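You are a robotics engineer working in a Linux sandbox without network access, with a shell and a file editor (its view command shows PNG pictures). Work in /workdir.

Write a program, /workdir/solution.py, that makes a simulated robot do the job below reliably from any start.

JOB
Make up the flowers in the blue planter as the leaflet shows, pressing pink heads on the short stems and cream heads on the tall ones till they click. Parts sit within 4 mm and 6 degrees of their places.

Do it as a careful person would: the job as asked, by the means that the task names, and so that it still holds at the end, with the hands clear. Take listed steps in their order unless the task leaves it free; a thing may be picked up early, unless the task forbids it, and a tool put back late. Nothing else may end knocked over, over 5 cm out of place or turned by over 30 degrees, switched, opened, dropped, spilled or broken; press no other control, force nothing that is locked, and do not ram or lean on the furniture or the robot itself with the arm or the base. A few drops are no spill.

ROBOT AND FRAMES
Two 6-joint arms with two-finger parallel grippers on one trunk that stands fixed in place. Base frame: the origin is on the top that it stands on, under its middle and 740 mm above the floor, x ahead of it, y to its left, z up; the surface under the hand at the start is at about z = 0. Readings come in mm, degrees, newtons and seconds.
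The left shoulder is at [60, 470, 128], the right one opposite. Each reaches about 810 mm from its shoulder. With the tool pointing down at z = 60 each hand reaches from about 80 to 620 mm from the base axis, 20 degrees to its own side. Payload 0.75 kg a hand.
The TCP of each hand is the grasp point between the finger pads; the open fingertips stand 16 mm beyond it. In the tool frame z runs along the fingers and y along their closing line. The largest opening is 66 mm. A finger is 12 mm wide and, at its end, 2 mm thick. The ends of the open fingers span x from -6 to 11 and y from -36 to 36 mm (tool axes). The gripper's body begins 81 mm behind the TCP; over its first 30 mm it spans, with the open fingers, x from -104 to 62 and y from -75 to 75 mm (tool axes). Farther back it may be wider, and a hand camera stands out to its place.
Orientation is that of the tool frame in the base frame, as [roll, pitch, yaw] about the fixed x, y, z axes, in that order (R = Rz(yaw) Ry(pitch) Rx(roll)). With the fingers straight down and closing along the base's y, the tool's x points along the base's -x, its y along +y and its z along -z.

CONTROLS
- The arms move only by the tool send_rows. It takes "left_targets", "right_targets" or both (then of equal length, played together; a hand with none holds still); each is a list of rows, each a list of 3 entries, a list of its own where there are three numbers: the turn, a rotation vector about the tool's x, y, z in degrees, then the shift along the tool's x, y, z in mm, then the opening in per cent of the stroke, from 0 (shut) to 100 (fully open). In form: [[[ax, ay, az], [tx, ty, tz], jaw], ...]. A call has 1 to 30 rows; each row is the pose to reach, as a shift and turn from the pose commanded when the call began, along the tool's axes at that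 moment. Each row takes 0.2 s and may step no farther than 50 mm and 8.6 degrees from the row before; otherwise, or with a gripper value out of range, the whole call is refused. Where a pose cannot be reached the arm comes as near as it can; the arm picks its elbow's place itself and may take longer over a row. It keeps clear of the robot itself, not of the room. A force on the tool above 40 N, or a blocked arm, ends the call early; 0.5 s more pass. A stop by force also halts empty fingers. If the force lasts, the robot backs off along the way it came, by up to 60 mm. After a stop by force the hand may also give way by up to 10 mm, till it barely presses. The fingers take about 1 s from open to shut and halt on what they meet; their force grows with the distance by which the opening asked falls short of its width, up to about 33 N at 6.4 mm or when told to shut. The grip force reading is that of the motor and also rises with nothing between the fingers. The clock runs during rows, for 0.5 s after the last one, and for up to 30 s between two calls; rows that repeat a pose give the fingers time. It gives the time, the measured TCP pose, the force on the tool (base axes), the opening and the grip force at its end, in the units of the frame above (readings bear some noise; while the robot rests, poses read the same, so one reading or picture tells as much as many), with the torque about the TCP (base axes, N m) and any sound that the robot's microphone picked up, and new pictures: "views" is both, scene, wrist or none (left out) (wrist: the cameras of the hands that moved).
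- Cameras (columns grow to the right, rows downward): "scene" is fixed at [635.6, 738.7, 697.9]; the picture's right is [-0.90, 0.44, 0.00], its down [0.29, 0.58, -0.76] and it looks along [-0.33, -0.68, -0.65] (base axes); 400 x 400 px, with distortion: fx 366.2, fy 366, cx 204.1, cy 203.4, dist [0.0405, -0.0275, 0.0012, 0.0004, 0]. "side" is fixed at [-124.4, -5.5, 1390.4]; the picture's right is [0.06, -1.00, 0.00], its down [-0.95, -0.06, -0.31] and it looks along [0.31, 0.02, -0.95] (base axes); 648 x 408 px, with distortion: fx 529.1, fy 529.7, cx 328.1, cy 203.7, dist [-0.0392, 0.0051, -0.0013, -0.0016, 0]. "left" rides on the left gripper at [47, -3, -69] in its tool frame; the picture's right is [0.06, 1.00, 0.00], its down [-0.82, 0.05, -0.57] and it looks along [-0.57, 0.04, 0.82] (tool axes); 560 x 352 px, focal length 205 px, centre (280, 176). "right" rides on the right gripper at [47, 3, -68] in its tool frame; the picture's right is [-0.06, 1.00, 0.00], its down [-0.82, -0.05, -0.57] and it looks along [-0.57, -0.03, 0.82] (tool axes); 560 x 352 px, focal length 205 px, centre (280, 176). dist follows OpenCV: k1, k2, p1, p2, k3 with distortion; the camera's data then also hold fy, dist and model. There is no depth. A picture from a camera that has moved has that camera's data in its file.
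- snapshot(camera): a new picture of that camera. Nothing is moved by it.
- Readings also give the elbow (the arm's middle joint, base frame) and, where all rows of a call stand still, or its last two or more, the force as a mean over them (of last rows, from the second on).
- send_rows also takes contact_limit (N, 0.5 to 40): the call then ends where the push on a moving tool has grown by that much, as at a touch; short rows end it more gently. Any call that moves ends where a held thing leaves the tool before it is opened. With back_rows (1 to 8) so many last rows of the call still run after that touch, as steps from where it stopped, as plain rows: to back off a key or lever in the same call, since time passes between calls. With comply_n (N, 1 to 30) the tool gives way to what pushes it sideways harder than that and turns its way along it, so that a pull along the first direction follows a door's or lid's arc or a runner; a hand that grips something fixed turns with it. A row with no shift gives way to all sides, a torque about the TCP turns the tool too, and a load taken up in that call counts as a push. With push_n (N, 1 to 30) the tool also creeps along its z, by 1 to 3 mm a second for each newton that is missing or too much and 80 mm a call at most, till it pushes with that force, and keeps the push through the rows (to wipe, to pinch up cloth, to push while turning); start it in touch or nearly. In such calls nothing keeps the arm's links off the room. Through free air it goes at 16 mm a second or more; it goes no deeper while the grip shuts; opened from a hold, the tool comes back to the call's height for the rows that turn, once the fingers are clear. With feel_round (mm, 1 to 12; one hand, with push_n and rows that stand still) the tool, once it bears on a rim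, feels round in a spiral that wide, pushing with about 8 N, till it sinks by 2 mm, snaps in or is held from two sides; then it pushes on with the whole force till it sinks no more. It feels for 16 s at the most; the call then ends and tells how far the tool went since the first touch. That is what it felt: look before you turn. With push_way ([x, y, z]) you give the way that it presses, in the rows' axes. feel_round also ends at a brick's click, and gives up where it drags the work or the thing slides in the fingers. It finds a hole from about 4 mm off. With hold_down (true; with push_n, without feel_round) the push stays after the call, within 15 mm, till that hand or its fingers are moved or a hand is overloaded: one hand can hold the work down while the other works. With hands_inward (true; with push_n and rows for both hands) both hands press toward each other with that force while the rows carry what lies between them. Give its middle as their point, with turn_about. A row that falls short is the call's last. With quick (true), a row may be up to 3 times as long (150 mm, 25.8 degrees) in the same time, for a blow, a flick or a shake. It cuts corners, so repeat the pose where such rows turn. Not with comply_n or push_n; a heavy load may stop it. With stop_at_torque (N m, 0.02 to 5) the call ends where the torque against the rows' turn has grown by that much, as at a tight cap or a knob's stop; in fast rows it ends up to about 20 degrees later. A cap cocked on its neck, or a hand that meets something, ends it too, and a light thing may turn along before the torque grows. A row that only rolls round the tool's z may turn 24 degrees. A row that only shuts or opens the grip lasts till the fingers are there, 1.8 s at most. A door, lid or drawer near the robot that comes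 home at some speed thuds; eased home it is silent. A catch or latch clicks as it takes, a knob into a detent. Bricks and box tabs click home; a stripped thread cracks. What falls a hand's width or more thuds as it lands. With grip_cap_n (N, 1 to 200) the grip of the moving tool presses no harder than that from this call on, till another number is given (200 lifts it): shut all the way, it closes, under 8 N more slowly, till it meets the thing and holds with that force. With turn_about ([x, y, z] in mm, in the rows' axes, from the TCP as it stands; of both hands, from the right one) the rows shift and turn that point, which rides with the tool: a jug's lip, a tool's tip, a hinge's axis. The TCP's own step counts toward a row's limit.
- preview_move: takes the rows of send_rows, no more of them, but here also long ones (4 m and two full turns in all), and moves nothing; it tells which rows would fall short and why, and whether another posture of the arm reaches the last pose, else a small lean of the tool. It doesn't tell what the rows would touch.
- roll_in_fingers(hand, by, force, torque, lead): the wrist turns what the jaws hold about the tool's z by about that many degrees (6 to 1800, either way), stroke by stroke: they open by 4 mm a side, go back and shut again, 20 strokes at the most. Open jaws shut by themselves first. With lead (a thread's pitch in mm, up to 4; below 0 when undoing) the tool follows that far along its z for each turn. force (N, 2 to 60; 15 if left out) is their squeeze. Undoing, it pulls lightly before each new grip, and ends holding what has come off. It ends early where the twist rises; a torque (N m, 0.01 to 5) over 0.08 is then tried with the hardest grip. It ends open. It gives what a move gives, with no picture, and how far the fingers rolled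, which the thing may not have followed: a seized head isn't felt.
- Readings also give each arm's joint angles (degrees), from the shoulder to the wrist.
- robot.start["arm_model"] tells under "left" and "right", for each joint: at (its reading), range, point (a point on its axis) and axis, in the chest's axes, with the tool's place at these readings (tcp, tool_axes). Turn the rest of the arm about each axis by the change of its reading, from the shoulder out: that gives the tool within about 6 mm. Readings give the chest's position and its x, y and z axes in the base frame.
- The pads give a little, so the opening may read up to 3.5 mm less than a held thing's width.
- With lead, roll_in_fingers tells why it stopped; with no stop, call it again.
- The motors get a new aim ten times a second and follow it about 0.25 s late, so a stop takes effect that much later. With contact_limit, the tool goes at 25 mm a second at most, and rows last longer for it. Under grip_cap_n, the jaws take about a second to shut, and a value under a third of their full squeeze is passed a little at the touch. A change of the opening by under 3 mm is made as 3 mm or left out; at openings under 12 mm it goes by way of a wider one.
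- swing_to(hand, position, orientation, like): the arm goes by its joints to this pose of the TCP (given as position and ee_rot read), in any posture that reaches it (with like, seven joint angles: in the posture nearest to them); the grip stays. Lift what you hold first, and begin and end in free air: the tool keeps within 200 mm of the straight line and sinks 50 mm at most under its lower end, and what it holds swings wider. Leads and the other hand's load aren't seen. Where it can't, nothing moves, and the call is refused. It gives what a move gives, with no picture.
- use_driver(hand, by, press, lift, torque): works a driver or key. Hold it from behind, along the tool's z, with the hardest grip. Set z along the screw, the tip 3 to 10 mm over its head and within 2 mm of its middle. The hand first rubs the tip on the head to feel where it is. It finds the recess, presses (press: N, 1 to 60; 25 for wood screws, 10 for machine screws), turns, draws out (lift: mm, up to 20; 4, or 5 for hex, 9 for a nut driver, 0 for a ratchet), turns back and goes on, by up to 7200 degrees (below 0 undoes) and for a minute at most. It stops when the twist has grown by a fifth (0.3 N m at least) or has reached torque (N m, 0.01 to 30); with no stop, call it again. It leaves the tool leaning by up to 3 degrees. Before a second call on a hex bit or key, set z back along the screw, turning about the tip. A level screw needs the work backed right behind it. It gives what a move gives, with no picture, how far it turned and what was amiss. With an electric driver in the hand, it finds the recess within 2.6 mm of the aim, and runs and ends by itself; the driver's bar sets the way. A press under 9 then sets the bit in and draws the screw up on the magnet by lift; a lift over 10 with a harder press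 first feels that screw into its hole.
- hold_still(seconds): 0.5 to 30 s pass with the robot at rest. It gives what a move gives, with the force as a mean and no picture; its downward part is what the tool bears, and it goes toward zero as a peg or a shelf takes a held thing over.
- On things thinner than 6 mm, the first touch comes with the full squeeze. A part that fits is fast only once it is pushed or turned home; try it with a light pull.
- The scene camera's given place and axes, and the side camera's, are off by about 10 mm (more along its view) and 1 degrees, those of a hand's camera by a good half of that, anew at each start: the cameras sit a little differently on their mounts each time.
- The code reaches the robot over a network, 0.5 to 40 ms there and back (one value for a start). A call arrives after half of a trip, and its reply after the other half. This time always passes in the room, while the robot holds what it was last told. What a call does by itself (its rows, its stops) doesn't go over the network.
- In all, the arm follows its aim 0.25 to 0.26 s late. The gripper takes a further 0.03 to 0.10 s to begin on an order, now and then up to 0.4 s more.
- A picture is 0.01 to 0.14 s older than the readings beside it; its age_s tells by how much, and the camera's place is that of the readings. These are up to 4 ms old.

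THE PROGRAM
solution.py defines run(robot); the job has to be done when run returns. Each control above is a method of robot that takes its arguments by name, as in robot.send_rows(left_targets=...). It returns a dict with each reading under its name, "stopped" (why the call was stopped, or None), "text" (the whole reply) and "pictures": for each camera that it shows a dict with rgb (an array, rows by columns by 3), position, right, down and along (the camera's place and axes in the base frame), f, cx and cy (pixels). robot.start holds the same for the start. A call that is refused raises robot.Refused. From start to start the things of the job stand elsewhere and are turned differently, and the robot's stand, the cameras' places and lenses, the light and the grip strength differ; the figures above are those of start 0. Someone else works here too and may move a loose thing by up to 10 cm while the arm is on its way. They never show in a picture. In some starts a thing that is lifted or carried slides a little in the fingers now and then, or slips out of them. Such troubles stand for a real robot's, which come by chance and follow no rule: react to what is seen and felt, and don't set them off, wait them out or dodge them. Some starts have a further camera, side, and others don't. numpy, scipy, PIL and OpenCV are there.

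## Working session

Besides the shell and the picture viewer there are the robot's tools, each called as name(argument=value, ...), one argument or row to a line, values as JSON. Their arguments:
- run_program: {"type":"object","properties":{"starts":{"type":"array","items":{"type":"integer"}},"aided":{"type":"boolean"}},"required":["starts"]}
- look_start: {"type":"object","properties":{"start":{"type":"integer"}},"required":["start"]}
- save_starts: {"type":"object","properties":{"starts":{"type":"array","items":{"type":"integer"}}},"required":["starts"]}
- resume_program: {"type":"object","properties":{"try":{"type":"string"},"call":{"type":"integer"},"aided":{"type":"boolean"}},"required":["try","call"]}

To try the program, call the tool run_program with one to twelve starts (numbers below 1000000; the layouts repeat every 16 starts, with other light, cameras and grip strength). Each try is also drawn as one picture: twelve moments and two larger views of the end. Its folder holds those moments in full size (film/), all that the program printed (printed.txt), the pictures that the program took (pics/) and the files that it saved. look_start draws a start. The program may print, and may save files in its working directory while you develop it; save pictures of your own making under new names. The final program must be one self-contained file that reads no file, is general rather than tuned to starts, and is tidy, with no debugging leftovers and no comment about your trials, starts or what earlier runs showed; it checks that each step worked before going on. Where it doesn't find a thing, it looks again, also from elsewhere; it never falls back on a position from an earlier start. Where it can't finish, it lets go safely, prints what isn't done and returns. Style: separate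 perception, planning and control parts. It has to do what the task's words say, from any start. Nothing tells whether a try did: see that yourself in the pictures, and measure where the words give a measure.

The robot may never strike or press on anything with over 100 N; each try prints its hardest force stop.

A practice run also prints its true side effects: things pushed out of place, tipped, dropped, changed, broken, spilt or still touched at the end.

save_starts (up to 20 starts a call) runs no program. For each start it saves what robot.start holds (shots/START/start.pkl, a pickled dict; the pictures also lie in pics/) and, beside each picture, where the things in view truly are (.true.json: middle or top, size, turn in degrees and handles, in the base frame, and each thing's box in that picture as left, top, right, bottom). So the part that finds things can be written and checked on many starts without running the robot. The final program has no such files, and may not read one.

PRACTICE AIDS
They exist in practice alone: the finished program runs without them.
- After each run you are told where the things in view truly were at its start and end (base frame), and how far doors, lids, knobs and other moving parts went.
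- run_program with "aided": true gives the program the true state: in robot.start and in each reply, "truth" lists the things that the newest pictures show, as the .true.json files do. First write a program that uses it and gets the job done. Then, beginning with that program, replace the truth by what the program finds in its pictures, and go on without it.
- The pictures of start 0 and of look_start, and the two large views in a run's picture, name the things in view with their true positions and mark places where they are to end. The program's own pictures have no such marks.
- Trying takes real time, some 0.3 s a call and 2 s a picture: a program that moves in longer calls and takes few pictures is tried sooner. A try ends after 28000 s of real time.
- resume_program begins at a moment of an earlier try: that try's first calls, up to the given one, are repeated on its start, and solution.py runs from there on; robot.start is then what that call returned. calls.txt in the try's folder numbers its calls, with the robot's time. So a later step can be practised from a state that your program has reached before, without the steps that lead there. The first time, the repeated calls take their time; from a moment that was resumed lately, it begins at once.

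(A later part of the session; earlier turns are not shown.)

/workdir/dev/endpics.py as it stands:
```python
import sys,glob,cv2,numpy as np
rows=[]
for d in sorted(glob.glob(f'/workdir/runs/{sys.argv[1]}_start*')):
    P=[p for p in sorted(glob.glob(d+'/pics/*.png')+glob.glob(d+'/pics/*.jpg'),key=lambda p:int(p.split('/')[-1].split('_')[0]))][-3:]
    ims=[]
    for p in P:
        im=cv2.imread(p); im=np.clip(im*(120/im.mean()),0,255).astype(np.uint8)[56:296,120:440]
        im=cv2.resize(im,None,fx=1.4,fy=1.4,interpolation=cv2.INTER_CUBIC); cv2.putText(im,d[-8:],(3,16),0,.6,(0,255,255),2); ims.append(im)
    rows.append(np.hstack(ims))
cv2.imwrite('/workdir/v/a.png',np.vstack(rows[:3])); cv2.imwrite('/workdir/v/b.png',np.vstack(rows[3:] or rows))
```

View /workdir/v/a.png

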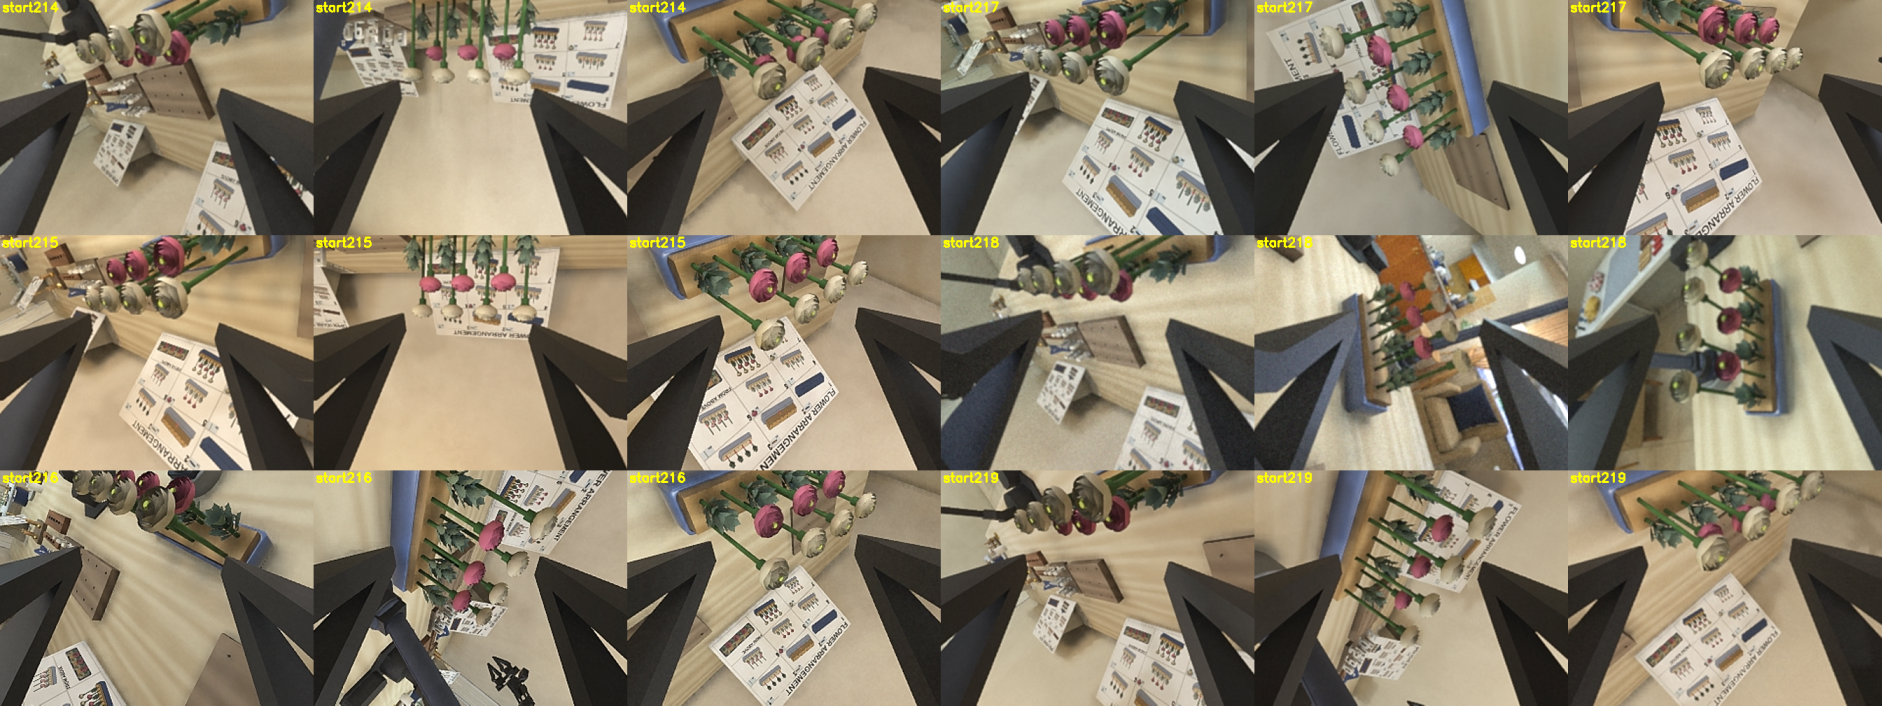

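run_program(
  starts=[220,221,222,223,3001,70005],
)

```text
start 220: the program ran to its end; ended at 1832 s after 1154 calls; force stops 0; side effects: none; picture: runs/038_start220/film.png
truly, at the start (base frame, mm): blue stoneware planter middle [185.0, -30.0, 22.0], turned -90.0 degrees; drilled oak block middle [335.0, -30.0, 25.0], turned -90.0 degrees; leaf sprig middle [418.0, 125.0, 30.0], turned -91.0 degrees; leaf sprig middle [512.0, -324.0, 26.0], turned -16.0 degrees; leaf sprig middle [223.0, -25.0, 48.0], turned 53.0 degrees; leaf sprig middle [-2.0, -194.0, 26.0], turned 101.0 degrees; short flower stem middle [308.0, -243.0, 73.0], turned -95.0 degrees; short flower stem middle [303.0, -309.0, 73.0], turned -95.0 degrees; short flower stem middle [297.0, -375.0, 73.0], turned -95.0 degrees; tall flower stem middle [368.0, -218.0, 97.0], turned -95.0 degrees; tall flower stem middle [363.0, -284.0, 97.0], turned -95.0 degrees; tall flower stem middle [357.0, -349.0, 97.0], turned -95.0 degrees; tall flower stem middle [351.0, -414.0, 97.0], turned -95.0 degrees; pink flower head middle [92.0, 24.0, 20.0], turned 161.0 degrees; pink flower head middle [418.0, -40.0, 20.0], turned 0.0 degrees; pink flower head middle [69.0, 192.0, 20.0], turned 18.0 degrees
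truly, at the end (base frame, mm): blue stoneware planter middle [185.0, -30.0, 22.0], turned -90.0 degrees; drilled oak block middle [185.0, -29.0, 33.0], turned -90.0 degrees; leaf sprig middle [169.0, -64.0, 69.0], turned -16.0 degrees; leaf sprig middle [169.0, 6.0, 69.0], turned 121.0 degrees; leaf sprig middle [169.0, -134.0, 69.0], turned 87.0 degrees; leaf sprig middle [169.0, 76.0, 69.0], turned -162.0 degrees; short flower stem middle [169.0, -99.0, 75.0], turned -65.0 degrees; short flower stem middle [169.0, -29.0, 75.0], turned -41.0 degrees; short flower stem middle [169.0, 41.0, 75.0], turned -63.0 degrees; tall flower stem middle [200.0, -136.0, 99.0], turned -74.0 degrees; tall flower stem middle [201.0, -64.0, 99.0], turned -45.0 degrees; tall flower stem middle [200.0, 5.0, 99.0], turned -33.0 degrees; tall flower stem middle [201.0, 76.0, 99.0], turned -29.0 degrees; pink flower head middle [169.0, -99.0, 153.0], turned -135.0 degrees; pink flower head middle [169.0, -29.0, 154.0], turned 29.0 degrees; pink flower head middle [169.0, 41.0, 153.0], turned 33.0 degrees
sprig: the fingers did not shut on the sprig
pink head: the pink head missed its stem
cream head: the cream head is not where it was
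The arrangement is made up.

start 221: the program ran to its end; ended at 1771 s after 1113 calls; force stops 0; side effects: none; picture: runs/038_start221/film.png
truly, at the start (base frame, mm): blue stoneware planter middle [151.0, 160.0, 22.0], turned 171.0 degrees; drilled oak block middle [402.0, 86.0, 25.0], turned -96.0 degrees; leaf sprig middle [89.0, -117.0, 26.0], turned 17.0 degrees; leaf sprig middle [590.0, -293.0, 26.0], turned -56.0 degrees; leaf sprig middle [356.0, -100.0, 34.0], turned 117.0 degrees; leaf sprig middle [216.0, -83.0, 26.0], turned -157.0 degrees; short flower stem middle [405.0, -154.0, 73.0], turned -90.0 degrees; short flower stem middle [405.0, -220.0, 73.0], turned -90.0 degrees; short flower stem middle [405.0, -286.0, 73.0], turned -90.0 degrees; tall flower stem middle [463.0, -124.0, 97.0], turned -90.0 degrees; tall flower stem middle [463.0, -190.0, 97.0], turned -90.0 degrees; tall flower stem middle [463.0, -256.0, 97.0], turned -90.0 degrees; tall flower stem middle [463.0, -321.0, 97.0], turned -90.0 degrees; pink flower head middle [294.0, 389.0, 30.0], turned -126.0 degrees; pink flower head middle [305.0, 453.0, 30.0], turned -98.0 degrees; pink flower head middle [369.0, 330.0, 30.0], turned -111.0 degrees
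truly, at the end (base frame, mm): blue stoneware planter middle [151.0, 159.0, 22.0], turned 171.0 degrees; drilled oak block middle [150.0, 160.0, 33.0], turned -9.0 degrees; leaf sprig middle [114.0, 149.0, 69.0], turned -115.0 degrees; leaf sprig middle [183.0, 138.0, 69.0], turned -172.0 degrees; leaf sprig middle [252.0, 127.0, 69.0], turned -63.0 degrees; leaf sprig middle [45.0, 161.0, 69.0], turned -24.0 degrees; short flower stem middle [217.0, 133.0, 75.0], turned -51.0 degrees; short flower stem middle [148.0, 144.0, 75.0], turned -25.0 degrees; short flower stem middle [79.0, 155.0, 75.0], turned 18.0 degrees; tall flower stem middle [257.0, 158.0, 99.0], turned -36.0 degrees; tall flower stem middle [186.0, 169.0, 99.0], turned -23.0 degrees; tall flower stem middle [117.0, 181.0, 99.0], turned -1.0 degrees; tall flower stem middle [49.0, 192.0, 99.0], turned 21.0 degrees; pink flower head middle [148.0, 144.0, 153.0], turned 180.0 degrees; pink flower head middle [79.0, 155.0, 154.0], turned -121.0 degrees; pink flower head middle [217.0, 133.0, 153.0], turned 164.0 degrees
pink head: the pink head missed its stem
cream head: the cream head missed its stem
cream head: the cream head missed its stem
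The arrangement is made up.

start 222: the program ran to its end; ended at 1934 s after 1167 calls; force stops 0; side effects: none; picture: runs/038_start222/film.png
truly, at the start (base frame, mm): blue stoneware planter middle [235.0, 120.0, 22.0], turned -90.0 degrees; drilled oak block middle [429.0, 100.0, 25.0], turned -83.0 degrees; leaf sprig middle [537.0, -187.0, 26.0], turned 167.0 degrees; leaf sprig middle [124.0, -215.0, 26.0], turned -152.0 degrees; leaf sprig middle [286.0, -257.0, 41.0], turned -60.0 degrees; leaf sprig middle [108.0, -16.0, 26.0], turned -12.0 degrees; short flower stem middle [352.0, -129.0, 73.0], turned -90.0 degrees; short flower stem middle [352.0, -195.0, 73.0], turned -90.0 degrees; short flower stem middle [352.0, -261.0, 73.0], turned -90.0 degrees; tall flower stem middle [409.0, -98.0, 97.0], turned -90.0 degrees; tall flower stem middle [410.0, -164.0, 97.0], turned -90.0 degrees; tall flower stem middle [410.0, -230.0, 97.0], turned -90.0 degrees; tall flower stem middle [410.0, -295.0, 97.0], turned -90.0 degrees; pink flower head middle [401.0, 516.0, 20.0], turned 11.0 degrees; pink flower head middle [513.0, 405.0, 20.0], turned -142.0 degrees; pink flower head middle [331.0, 204.0, 20.0], turned -165.0 degrees
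truly, at the end (base frame, mm): blue stoneware planter middle [235.0, 120.0, 22.0], turned -90.0 degrees; drilled oak block middle [234.0, 120.0, 33.0], turned -90.0 degrees; leaf sprig middle [219.0, 85.0, 69.0], turned -25.0 degrees; leaf sprig middle [219.0, 225.0, 69.0], turned -44.0 degrees; leaf sprig middle [218.0, 15.0, 69.0], turned -47.0 degrees; leaf sprig middle [219.0, 155.0, 69.0], turned -131.0 degrees; short flower stem middle [219.0, 190.0, 75.0], turned -92.0 degrees; short flower stem middle [219.0, 50.0, 75.0], turned -38.0 degrees; short flower stem middle [219.0, 120.0, 75.0], turned -16.0 degrees; tall flower stem middle [250.0, 225.0, 99.0], turned -74.0 degrees; tall flower stem middle [249.0, 14.0, 99.0], turned -71.0 degrees; tall flower stem middle [251.0, 85.0, 99.0], turned -28.0 degrees; tall flower stem middle [250.0, 155.0, 99.0], turned -35.0 degrees; pink flower head middle [219.0, 50.0, 153.0], turned -154.0 degrees; pink flower head middle [219.0, 120.0, 153.0], turned 163.0 degrees; pink flower head middle [219.0, 190.0, 153.0], turned -136.0 degrees
block: the block is not in the fingers
sprig: the sprig is not where it was
pink head: the pink head missed its stem
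tall stem: the tall stem has slipped in the fingers
tall stem: the tall stem has slipped in the fingers
tall stem: the tall stem has slipped in the fingers
tall stem: the tall stem has slipped in the fingers
cream head: the cream head has slipped in the fingers
cream head: the cream head missed its stem
The arrangement is made up.

start 223: the program ran to its end; ended at 1804 s after 1077 calls; force stops 0; side effects: none; picture: runs/038_start223/film.png
truly, at the start (base frame, mm): blue stoneware planter middle [195.0, -115.0, 22.0], turned 105.0 degrees; drilled oak block middle [353.0, 70.0, 25.0], turned 87.0 degrees; leaf sprig middle [303.0, -259.0, 25.0], turned 6.0 degrees; leaf sprig middle [537.0, -94.0, 26.0], turned -131.0 degrees; leaf sprig middle [602.0, -305.0, 26.0], turned 11.0 degrees; leaf sprig middle [529.0, -172.0, 25.0], turned 180.0 degrees; short flower stem middle [405.0, -154.0, 73.0], turned -90.0 degrees; short flower stem middle [405.0, -220.0, 73.0], turned -90.0 degrees; short flower stem middle [405.0, -286.0, 73.0], turned -90.0 degrees; tall flower stem middle [463.0, -124.0, 97.0], turned -90.0 degrees; tall flower stem middle [463.0, -190.0, 97.0], turned -90.0 degrees; tall flower stem middle [463.0, -256.0, 97.0], turned -90.0 degrees; tall flower stem middle [463.0, -321.0, 97.0], turned -90.0 degrees; pink flower head middle [223.0, 161.0, 20.0], turned 7.0 degrees; pink flower head middle [453.0, 58.0, 20.0], turned 85.0 degrees; pink flower head middle [190.0, 519.0, 20.0], turned -35.0 degrees
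truly, at the end (base frame, mm): blue stoneware planter middle [195.0, -115.0, 22.0], turned 105.0 degrees; drilled oak block middle [195.0, -115.0, 33.0], turned 105.0 degrees; leaf sprig middle [202.0, -77.0, 69.0], turned 149.0 degrees; leaf sprig middle [184.0, -10.0, 69.0], turned -4.0 degrees; leaf sprig middle [238.0, -213.0, 69.0], turned 57.0 degrees; leaf sprig middle [220.0, -145.0, 69.0], turned -150.0 degrees; short flower stem middle [193.0, -44.0, 75.0], turned -57.0 degrees; short flower stem middle [211.0, -111.0, 75.0], turned -50.0 degrees; short flower stem middle [229.0, -178.0, 75.0], turned -39.0 degrees; tall flower stem middle [153.0, -18.0, 99.0], turned -59.0 degrees; tall flower stem middle [171.0, -86.0, 99.0], turned -43.0 degrees; tall flower stem middle [189.0, -154.0, 99.0], turned -40.0 degrees; tall flower stem middle [207.0, -221.0, 99.0], turned -54.0 degrees; pink flower head middle [230.0, -176.0, 153.0], turned -22.0 degrees; pink flower head middle [193.0, -44.0, 153.0], turned 54.0 degrees; pink flower head middle [211.0, -111.0, 153.0], turned 55.0 degrees
sprig: the sprig is not where it was
sprig: the sprig is not where it was
sprig: the sprig is not where it was
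The arrangement is made up.

start 3001: the program ran to its end; ended at 1475 s after 959 calls; force stops 0; side effects: none; picture: runs/038_start3001/film.png
truly, at the start (base frame, mm): blue stoneware planter middle [334.0, 116.0, 22.0], turned -91.0 degrees; drilled oak block middle [435.0, 120.0, 25.0], turned -90.0 degrees; leaf sprig middle [142.0, -148.0, 26.0], turned 35.0 degrees; leaf sprig middle [600.0, -238.0, 26.0], turned -21.0 degrees; leaf sprig middle [514.0, -14.0, 25.0], turned -143.0 degrees; leaf sprig middle [221.0, -256.0, 26.0], turned 104.0 degrees; short flower stem middle [405.0, -104.0, 73.0], turned -90.0 degrees; short flower stem middle [405.0, -170.0, 73.0], turned -90.0 degrees; short flower stem middle [405.0, -236.0, 73.0], turned -90.0 degrees; tall flower stem middle [463.0, -73.0, 97.0], turned -90.0 degrees; tall flower stem middle [463.0, -139.0, 97.0], turned -90.0 degrees; tall flower stem middle [463.0, -205.0, 97.0], turned -90.0 degrees; tall flower stem middle [463.0, -271.0, 97.0], turned -90.0 degrees; pink flower head middle [244.0, 194.0, 20.0], turned 75.0 degrees; pink flower head middle [393.0, 388.0, 30.0], turned 76.0 degrees; pink flower head middle [422.0, 486.0, 30.0], turned -3.0 degrees
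truly, at the end (base frame, mm): blue stoneware planter middle [337.0, 126.0, 22.0], turned -92.0 degrees; drilled oak block middle [336.0, 127.0, 33.0], turned -92.0 degrees; leaf sprig middle [322.0, 163.0, 69.0], turned 157.0 degrees; leaf sprig middle [316.0, 23.0, 69.0], turned 120.0 degrees; leaf sprig middle [324.0, 232.0, 69.0], turned 84.0 degrees; leaf sprig middle [319.0, 92.0, 69.0], turned 105.0 degrees; short flower stem middle [324.0, 198.0, 75.0], turned -125.0 degrees; short flower stem middle [318.0, 57.0, 75.0], turned -47.0 degrees; short flower stem middle [321.0, 127.0, 75.0], turned -49.0 degrees; tall flower stem middle [357.0, 231.0, 99.0], turned -101.0 degrees; tall flower stem middle [347.0, 23.0, 99.0], turned -24.0 degrees; tall flower stem middle [350.0, 93.0, 99.0], turned -72.0 degrees; tall flower stem middle [354.0, 161.0, 99.0], turned -98.0 degrees; pink flower head middle [324.0, 198.0, 153.0], turned 43.0 degrees; pink flower head middle [321.0, 127.0, 153.0], turned 46.0 degrees; pink flower head middle [318.0, 57.0, 153.0], turned -124.0 degrees
The arrangement is made up.

start 70005: the program ran to its end; ended at 3160 s after 1711 calls; force stops 3, the hardest at 43 N; side effects: none; picture: runs/038_start70005/film.png
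truly, at the start (base frame, mm): blue stoneware planter middle [185.0, 256.0, 22.0], turned 7.0 degrees; drilled oak block middle [462.0, 142.0, 25.0], turned 117.0 degrees; leaf sprig middle [275.0, 102.0, 26.0], turned 119.0 degrees; leaf sprig middle [598.0, -139.0, 26.0], turned -63.0 degrees; leaf sprig middle [168.0, -146.0, 26.0], turned 46.0 degrees; leaf sprig middle [320.0, -168.0, 55.0], turned -63.0 degrees; short flower stem middle [405.0, -54.0, 73.0], turned -90.0 degrees; short flower stem middle [405.0, -120.0, 73.0], turned -90.0 degrees; short flower stem middle [405.0, -186.0, 73.0], turned -90.0 degrees; tall flower stem middle [463.0, -24.0, 97.0], turned -90.0 degrees; tall flower stem middle [463.0, -90.0, 97.0], turned -90.0 degrees; tall flower stem middle [463.0, -156.0, 97.0], turned -90.0 degrees; tall flower stem middle [463.0, -221.0, 97.0], turned -90.0 degrees; pink flower head middle [195.0, 391.0, 20.0], turned 174.0 degrees; pink flower head middle [450.0, 416.0, 30.0], turned -82.0 degrees; pink flower head middle [398.0, 618.0, 20.0], turned 7.0 degrees
truly, at the end (base frame, mm): blue stoneware planter middle [185.0, 255.0, 22.0], turned 7.0 degrees; drilled oak block middle [186.0, 256.0, 33.0], turned -173.0 degrees; leaf sprig middle [288.0, 285.0, 69.0], turned 142.0 degrees; leaf sprig middle [149.0, 267.0, 69.0], turned 161.0 degrees; leaf sprig middle [219.0, 276.0, 69.0], turned -156.0 degrees; leaf sprig middle [79.0, 258.0, 69.0], turned -98.0 degrees; short flower stem middle [253.0, 280.0, 75.0], turned -90.0 degrees; short flower stem middle [114.0, 262.0, 75.0], turned -16.0 degrees; tall flower stem middle [291.0, 252.0, 99.0], turned -97.0 degrees; tall flower stem middle [222.0, 244.0, 99.0], turned -143.0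 degrees; tall flower stem middle [84.0, 226.0, 99.0], turned -47.0 degrees; tall flower stem middle [153.0, 235.0, 99.0], turned -27.0 degrees; pink flower head middle [114.0, 262.0, 154.0], turned 125.0 degrees; pink flower head middle [183.0, 268.0, 153.0], turned 26.0 degrees; pink flower head middle [253.0, 280.0, 153.0], turned -68.0 degrees; cream flower head middle [153.0, 235.0, 200.0], turned 96.0 degrees
sprig: the sprig has slipped in the fingers
sprig: the sprig and its place cannot be seen well
sprig: the sprig and its place cannot be seen well
sprig: the sprig and its place cannot be seen well
sprig: the right arm was held up on a straight move
pink head: the fingers did not get round the pink head
pink head: the pink head is not where it was
pink head: the pink head missed its stem
pink head: the short stem is not where it was
pink head: the short stem is not where it was
pink head: the short stem is not where it was
pink head: the pink head is not where it was
pink head: the short stem is not where it was
pink head: the short stem is not where it was
pink head: the short stem is not where it was
cream head: the left arm was held up on a straight move
cream head: the left arm was held up on a straight move
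cream head: no loose cream head is in sight
short stem: it is no longer to be seen in its place
short stem: the short stem lies otherwise than it seemed
short stem: the fingers did not shut on the short stem
The arrangement is made up.
```

```bash
cd /workdir; python dev/endpics.py 038; python - <<'E'
import cv2,numpy as np
a,b=cv2.imread('/workdir/v/a.png'),cv2.imread('/workdir/v/b.png')
cv2.imwrite('/workdir/v/a.png',cv2.resize(np.hstack([a,b]),None,fx=.7,fy=.7,interpolation=cv2.INTER_AREA))
E
head -5 runs/038_start70005/calls.txt; grep -v "send_rows$\|snapshot$\|swing_to$" runs/038_start70005/calls.txt | head -20 | cut -c1-200; ls runs/038_start70005/pics | wc -l
```

```text
1 0.8 s swing_to
2 2.3 s send_rows
3 3.0 s swing_to
4 4.5 s send_rows
5 7.1 s send_rows
674
```

View /workdir/v/a.png

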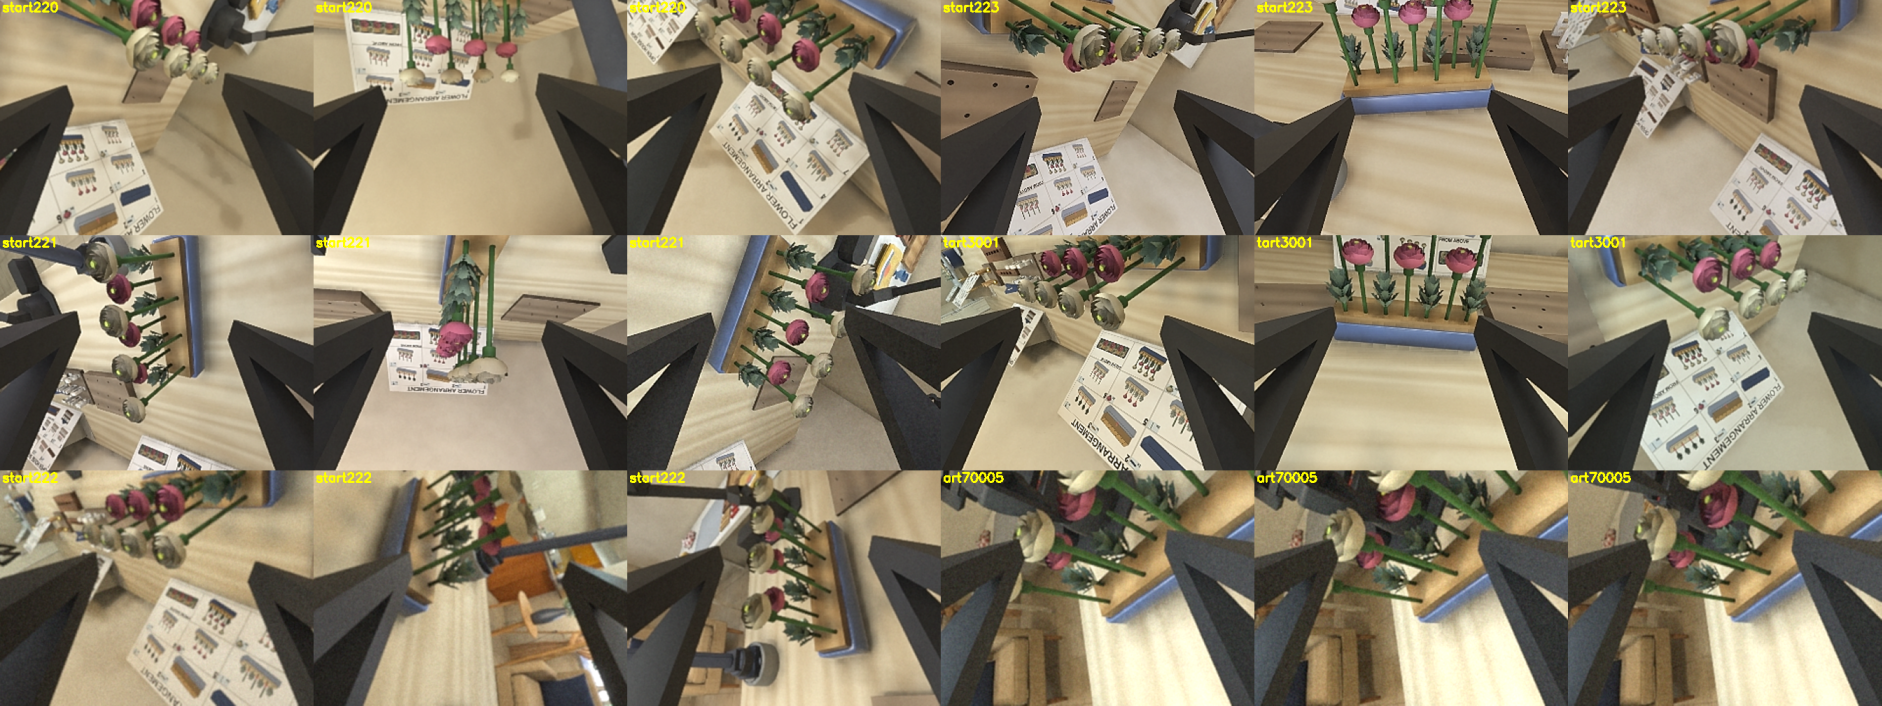

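View /workdir/runs/038_start70005/film.png

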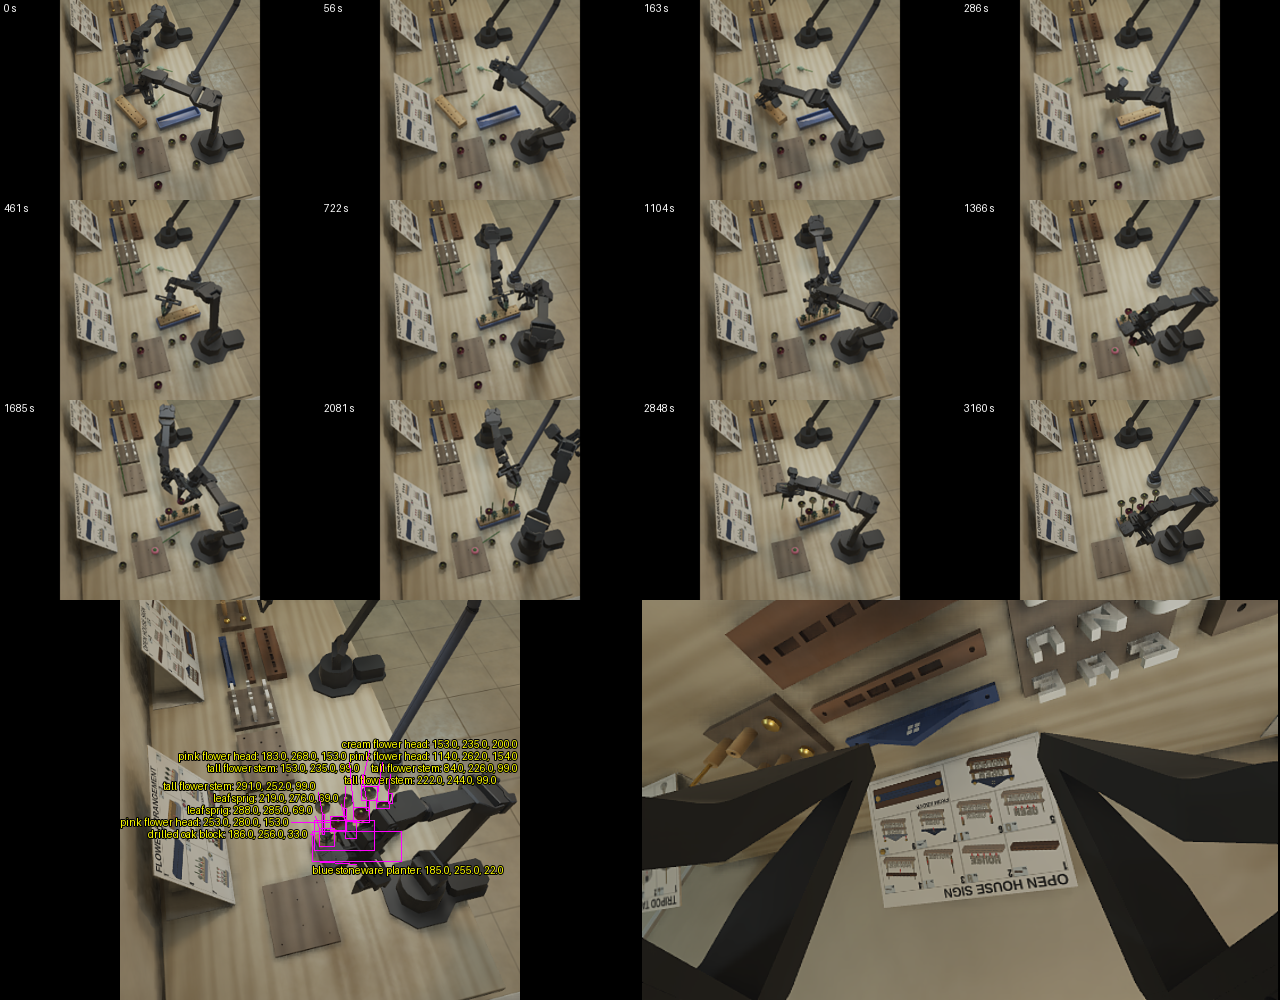

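```bash
cd /workdir && ls runs/038_start70005/film; tail -30 runs/038_start70005/calls.txt | tr '\n' ';'; python - <<'E'
import cv2,numpy as np,glob
F=sorted(glob.glob('/workdir/runs/038_start70005/film/*.png'))[6:]
ims=[cv2.resize(cv2.imread(f)[130:400,100:400],None,fx=2,fy=2,interpolation=cv2.INTER_CUBIC) for f in F]
ims=[np.clip(i*1.4,0,255).astype(np.uint8) for i in ims]
cv2.imwrite('/workdir/v/a.png',np.vstack([np.hstack(ims[:3]),np.hstack(ims[3:])]))
E
cat src/i_rig.py
```

```text
00_0s.png
01_56s.png
02_163s.png
03_286s.png
04_461s.png
05_722s.png
06_1104s.png
07_1366s.png
08_1685s.png
09_2081s.png
10_2848s.png
11_3160s.png
1682 3127.7 s snapshot;1683 3128.6 s send_rows;1684 3129.3 s send_rows;1685 3130.0 s send_rows;1686 3130.7 s send_rows;1687 3131.4 s send_rows;1688 3132.1 s send_rows;1689 3132.1 s snapshot;1690 3133.0 s send_rows;1691 3133.8 s send_rows;1692 3134.5 s send_rows;1693 3135.2 s send_rows;1694 3135.9 s send_rows;1695 3136.6 s send_rows;1696 3137.3 s send_rows;1697 3138.1 s send_rows;1698 3138.8 s send_rows;1699 3139.7 s send_rows;1700 3140.6 s send_rows;1701 3141.5 s send_rows;1702 3142.4 s send_rows;1703 3143.4 s send_rows;1704 3144.3 s send_rows;1705 3145.2 s send_rows;1706 3146.5 s send_rows;1707 3148.5 s send_rows;1708 3148.5 s snapshot;1709 3152.5 s send_rows;1710 3159.3 s send_rows;1711 3160.2 s send_rows;from h_arm import *
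# ======================================================================================
# Control: both arms in the room, and looking about with their cameras
# ======================================================================================

# Postures (of the left arm) from which the cameras see all of the table, high above anything on it.
SURVEY = np.array([
    [-33, -39, 112, 15, 78, 120], [-68, -16, 92, 25, 77, 121], [-69, 3, 71, 41, 101, 97], [-32, 14, 58, -24, 87, 78],
    [4, 7, 60, 2, 97, 81], [14, -25, 97, 3, 101, 124], [35, -40, 113, -35, 89, 15], [15, -26, 109, -45, 100, -69],
    [46, -24, 108, -47, 92, -111], [98, -23, 108, -43, 101, -85], [65, -16, 102, -40, 76, -107],
    [36, -2, 86, -37, 79, -91], [-22, 25, 51, -50, 99, -78], [-23, 9, 74, -44, 82, -123],
    [-57, -24, 105, -39, 70, -106], [-96, -29, 100, 22, 94, -93], [-112, -34, 111, 40, 92, -70]]) * DEG
RAISE = np.array([0, -14, 4, 0, 0, 0]) * DEG


class Rig:
    """Both arms, and what is known of the room."""

    def __init__(self, robot):
        self.link = Link(robot)
        self.arms = {hand: Arm(self.link, hand) for hand in SIDE}
        self.room = self.planner = None
        self.chance = np.random.default_rng(0)

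    @property
    def holder(self):
        return next((arm for arm in self.arms.values() if arm.held), None)

    def other(self, arm):
        return self.arms[OTHER[arm.hand]]

    def check_hold(self, arm):
        """Raises a setback if the arm has lost what it held, or has come to hold it by a wrong spot."""
        if arm.held and not is_held_width(arm.held.kind, arm.opening):
            arm.grip(0)
            if arm.opening < EMPTY_WIDTH:
                lost, arm.held = Thing(arm.held.kind, arm.tool @ arm.held.frame), None
                raise Setback(f'the {lost.kind} is not in the fingers', lost.middle)
            if arm.tries_left >= 0:
                arm.tries_left = -1
                raise Setback(f'the {arm.held.kind} has slipped in the fingers')

    def expect(self, arm, done, text):
        self.check_hold(arm)
        if not done:
            raise Setback(f'the {arm.hand} arm was held up {text}')

    def route(self, arm, goal):
        """The corners of a free way to a posture, if need be back along the arm's trail; None if there is none."""
        upright = arm.held.axis if arm.held and arm.held.kind == 'block' else None
        space = self.planner.space(arm.hand, (), self.other(arm).solids())
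        way = functools.partial(space.route, chance=self.chance, opening=arm.opening, load=arm.load, upright=upright)
        corners, parked = way(arm.q, goal), mirrored(arm.hand, PARK)
        if corners is None:
            onward = way(parked, goal)
            back = onward and (way(arm.q, parked, through=arm.trail) or way(arm.q, parked))
            corners = back and back + onward
        return corners

    def move(self, arm, goal, corners=None):
        """Takes an arm to a posture by a free way; it goes on where a row merely falls short."""
        for tries_left in (2, 1, 0):
            if np.abs(arm.q - goal).max() < 1.5 * DEG:
                return
            corners = corners or self.route(arm, goal)
            if corners is None:
                raise Setback(f'the {arm.hand} arm has no free way')
            log('move', arm.hand, (np.array(corners) / DEG).round().astype(int).tolist())  # dev
            arm.trail += [arm.q, *corners]
            done, corners = arm.travel(corners, 0.6 if arm.held else 0.85), None
            log('   off', (arm.q - goal) / DEG)  # dev
            self.expect(arm, done or tries_left and not self.link.reply['stopped'], 'on its way')
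            if done:
                return

    def slide(self, arm, tool, step=12.0):
        """Takes the tool to a pose on a straight line."""
        self.expect(arm, arm.go_straight(tool, step), 'on a straight move')

    def park(self, arm):
        self.move(arm, mirrored(arm.hand, PARK))
        arm.trail.clear()

    def screens(self, skip=(), arms=()):
        """What may hide something from a camera."""
        return (self.room.TRUNK + [solid for thing in self.room.things if thing not in skip for solid in thing.solids()]
                + [solid for arm in arms for solid in arm.model.solids(arm.q, arm.opening)])

    def turn_to(self, arm, sight):
        """Brings a free hand to where its camera has this sight; false if there is no such place."""
        other = self.other(arm)
        screens = self.screens(sight.skip, [other]) + self.room.sheets
        for posture in self.planner.viewpoints(arm.hand, sight, screens, other.solids(), arm.q):
            corners = self.route(arm, posture)
            if corners:
                if arm.opening < FULL_OPENING - 4:
                    arm.grip(FULL_OPENING)
                self.move(arm, posture, corners)
                log('viewpoint', arm.hand, (carry(arm.tool, arm.model.mount[:3, 3]) - sight.points.mean(0)).round())  # dev
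                return True
        return False

    def sweep(self, jitter):
        """Pictures from all the survey postures, each moved at random by about so many degrees."""
        views = []
        for arm in self.arms.values():
            if not arm.held:
                arm.grip(FULL_OPENING)
                for posture in SURVEY:
                    change = self.chance.normal(size=6) * jitter * DEG * [1, 0, 0, 1, 1, 2]
                    self.expect(arm, arm.travel([mirrored(arm.hand, posture + change)]), 'while looking about')
                    views.append(arm.look())
                self.expect(arm, arm.travel([mirrored(arm.hand, PARK)]), 'while looking about')
        return views

    def first_survey(self):
        """Calibrates the arms by the pictures of a sweep, and finds the room and the parts in them."""
        for arm in self.arms.values():
            self.expect(arm, arm.travel([arm.q + RAISE]), 'while rising')
        for arm in self.arms.values():
            self.expect(arm, arm.travel([mirrored(arm.hand, PARK)]), 'while rising')
        views = self.sweep(0)
        if not Calibration(list(self.link.models.values()), views).fit():
            views += self.sweep(3)
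            if not Calibration(list(self.link.models.values()), views).fit():
                raise Setback('the cameras could not be calibrated')
        for hand, model in self.link.models.items():
            model.table_colour = measure_table_colour([view for view in views if view.hand == hand])
        self.room = Room(views)
        self.room.take_in(views, WORK_LOW, WORK_HIGH)
        self.level_on_table(views)
        self.room.mark_out()
        self.planner = Planner(self.link.models, self.room)

    def level_on_table(self, views):
        """Makes the table the level zero, going by the block, whose height is known."""
        for block in self.room.of_kind('block'):
            height = fit_thing(block, views, 3).frame[2, 3]
            log('table at', height)  # dev
            if block.axis[2] > 0.999 and abs(height) < 8:
                for model in self.link.models.values():
                    model.footing = shifted(model.footing, -height * UP)
                for thing in self.room.things:
                    thing.frame = shifted(thing.frame, -height * UP)
                    thing.settled()

    def take_in(self, views, low, high):
        self.room.take_in(views, low, high, [arm.held.kind for arm in self.arms.values() if arm.held])
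        self.room.mark_out()

    def survey(self):
        """Looks over all of the table again."""
        for arm in self.arms.values():
            self.park(arm)
        self.take_in(self.sweep(3), WORK_LOW, WORK_HIGH)

    def views_of(self, sight, most):
        """Pictures from several sides, taken by the free hands, the nearer one first."""
        views, target, slopes = [], sight.points.mean(0), np.array(sight.slopes)
        for arm in self.arms.values():
            self.park(arm)
        for arm in sorted(self.arms.values(), key=lambda arm: norm(shoulder(arm.hand) - target)):
            for change in (0, -20, 15, -10)[:most // 2 + 1]:
                sight.slopes = slopes + change
                if not arm.held and len(views) < most and self.turn_to(arm, sight):
                    views.append(arm.look())
                    sight.used.append(views[-1].eye)
            self.park(arm)
        return views

    def look_around(self, point, radius=150.0):
        """Looks from several sides at what lies round a point; false if there are too few places to do so from."""
        centre, reach = np.r_[point[:2], 30], np.array([radius, radius, 1e3])
        points = centre + np.vstack([0 * UP, radius / 2 * heading(np.arange(4) * np.pi / 2)])
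        views = self.views_of(Sight(points, (270, 330, 400, 480), (60, 48, 72)), 6)
        if len(views) >= 3:
            self.take_in(views, np.maximum(centre - reach, WORK_LOW), np.minimum(centre + reach, WORK_HIGH))
        log('found', [(t.kind, t.middle.round(), t.axis.round(2)) for t in self.room.things if norm(t.middle - centre) < radius * 1.4 and not t.fitted])  # dev
        return len(views) >= 3
```

View /workdir/v/a.png

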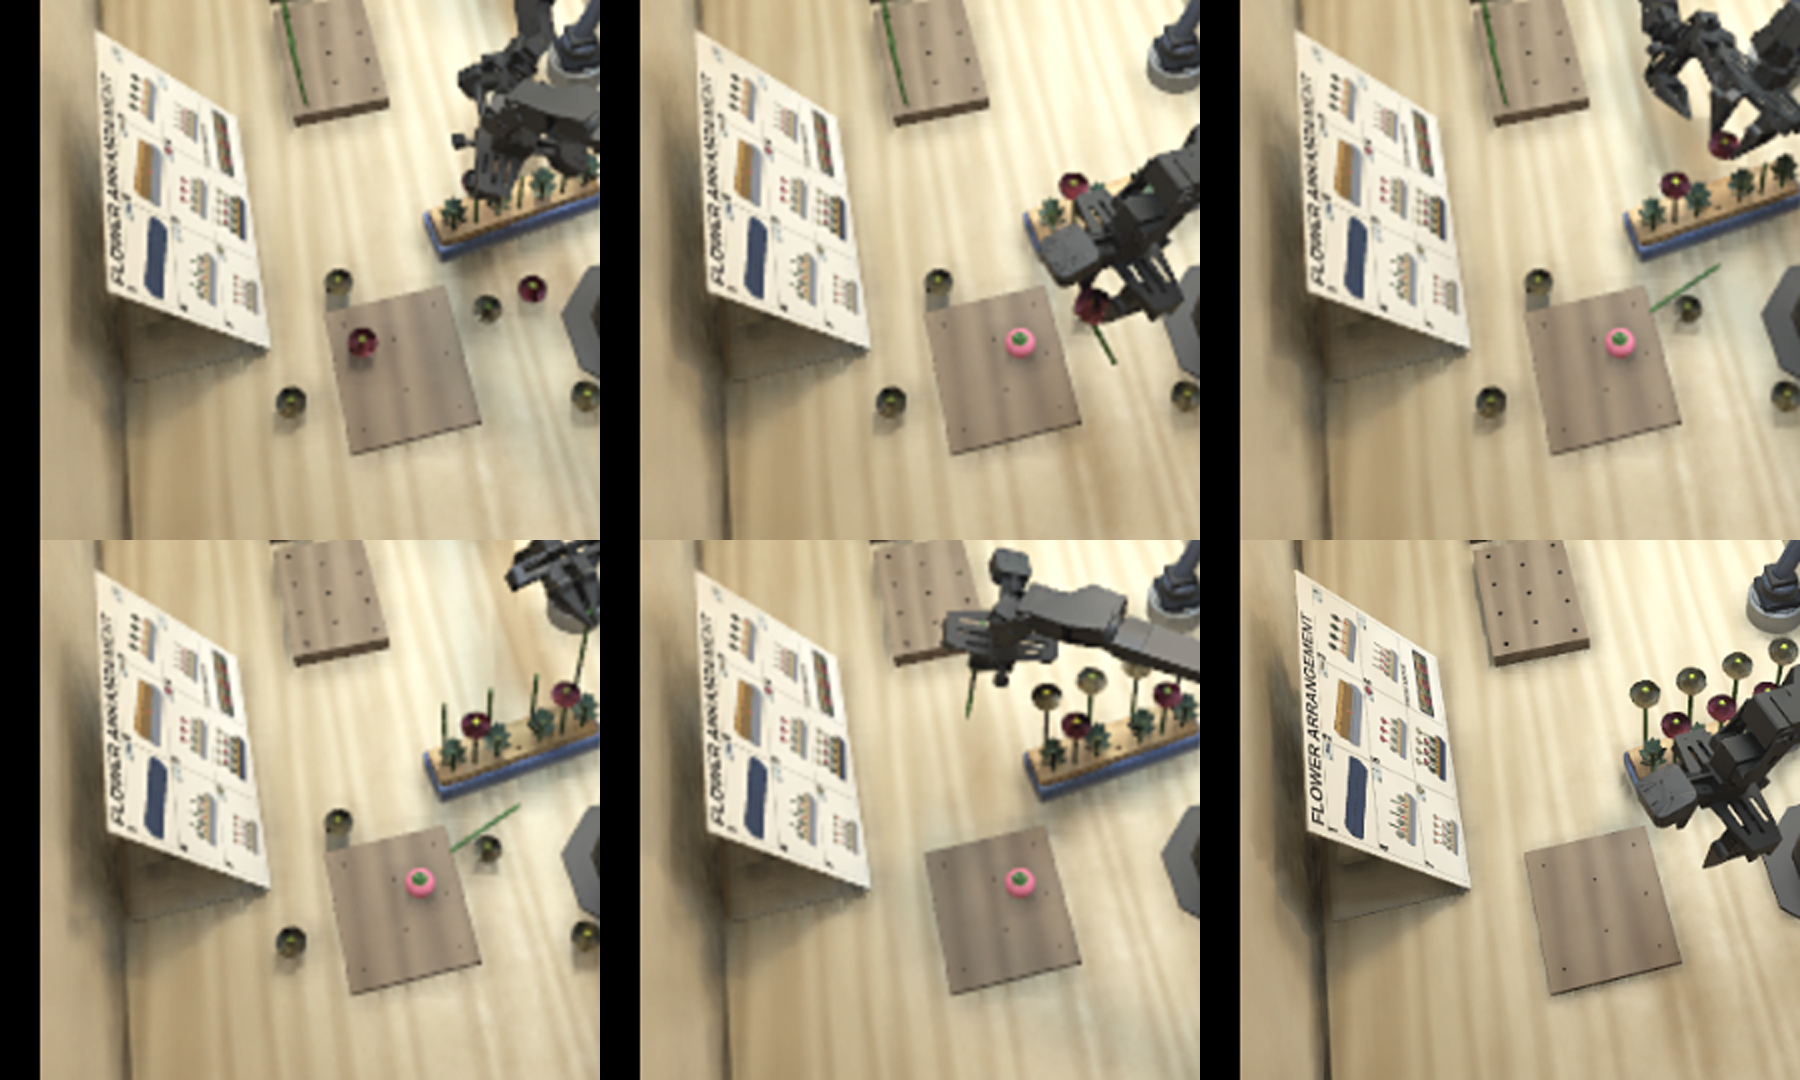

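```bash
cd /workdir && cat > dev/pp.py <<'E'
"""pp.py RUN t0 t1 [scale] : montage of the program's pictures between two times"""
import sys,glob,cv2,numpy as np
d='/workdir/runs/'+sys.argv[1]; T={int(l.split()[0]):float(l.split()[1]) for l in open(d+'/calls.txt')}
P=sorted(glob.glob(d+'/pics/*.png'),key=lambda p:int(p.split('/')[-1].split('_')[0]))
sc=float(sys.argv[4]) if len(sys.argv)>4 else 1
ims=[]
for p in P:
    n=int(p.split('/')[-1].split('_')[0])
    if n in T and float(sys.argv[2])<=T[n]<=float(sys.argv[3]):
        im=cv2.imread(p); im=np.clip(im*(120/im.mean()),0,255).astype(np.uint8)[40:280,140:420]
        im=cv2.resize(im,None,fx=sc,fy=sc,interpolation=cv2.INTER_CUBIC); cv2.putText(im,f"{p.split('/')[-1][:-4]} {T[n]:.0f}",(3,14),0,.45,(0,255,255),1); ims.append(im)
k=max(1,int(1700/ims[0].shape[1])); ims+= [ims[0]*0]*(-len(ims)%k); print(len(ims))
cv2.imwrite('/workdir/v/a.png',np.vstack([np.hstack(ims[i:i+k]) for i in range(0,len(ims),k)]))
E
python dev/pp.py 038_start70005 1130 1370 0.85
```

```text
28
```

View /workdir/v/a.png

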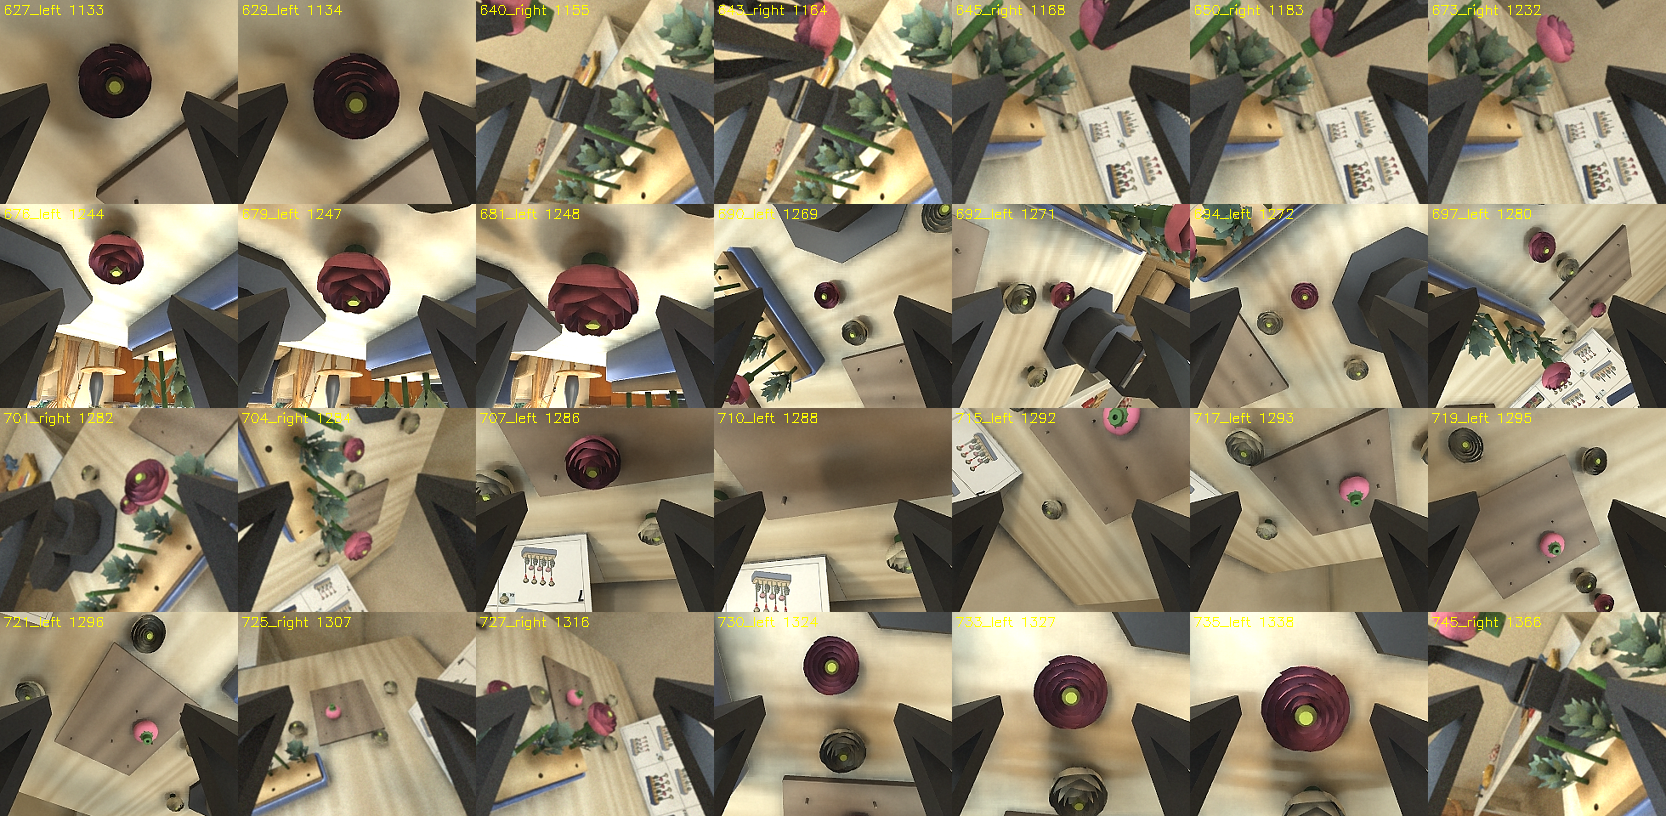

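```bash
cd /workdir && python dev/pp.py 038_start70005 1360 1480 1.2; sed -n 745,790p runs/038_start70005/calls.txt | tr '\n' ';'
```

```text
5
745 1366.1 s send_rows;746 1372.7 s send_rows;747 1376.8 s send_rows;748 1383.8 s send_rows;749 1384.8 s send_rows;750 1384.8 s snapshot;751 1390.6 s send_rows;752 1390.6 s snapshot;753 1391.6 s send_rows;754 1398.2 s send_rows;755 1402.3 s send_rows;756 1408.7 s send_rows;757 1413.7 s send_rows;758 1413.7 s snapshot;759 1417.3 s send_rows;760 1417.3 s snapshot;761 1420.9 s send_rows;762 1420.9 s snapshot;763 1424.4 s send_rows;764 1424.4 s snapshot;765 1429.8 s send_rows;766 1441.1 s send_rows;767 1448.0 s send_rows;768 1449.0 s send_rows;769 1449.0 s snapshot;770 1456.5 s send_rows;771 1458.5 s send_rows;772 1458.5 s snapshot;773 1459.4 s send_rows;774 1463.3 s send_rows;775 1469.5 s send_rows;776 1474.5 s send_rows;777 1474.6 s snapshot;778 1481.5 s send_rows;779 1482.8 s send_rows;780 1482.8 s snapshot;781 1489.5 s send_rows;782 1491.6 s send_rows;783 1491.6 s snapshot;784 1495.0 s send_rows;785 1495.1 s snapshot;786 1500.5 s send_rows;787 1513.3 s send_rows;788 1515.5 s send_rows;789 1516.2 s send_rows;790 1516.9 s send_rows;
```

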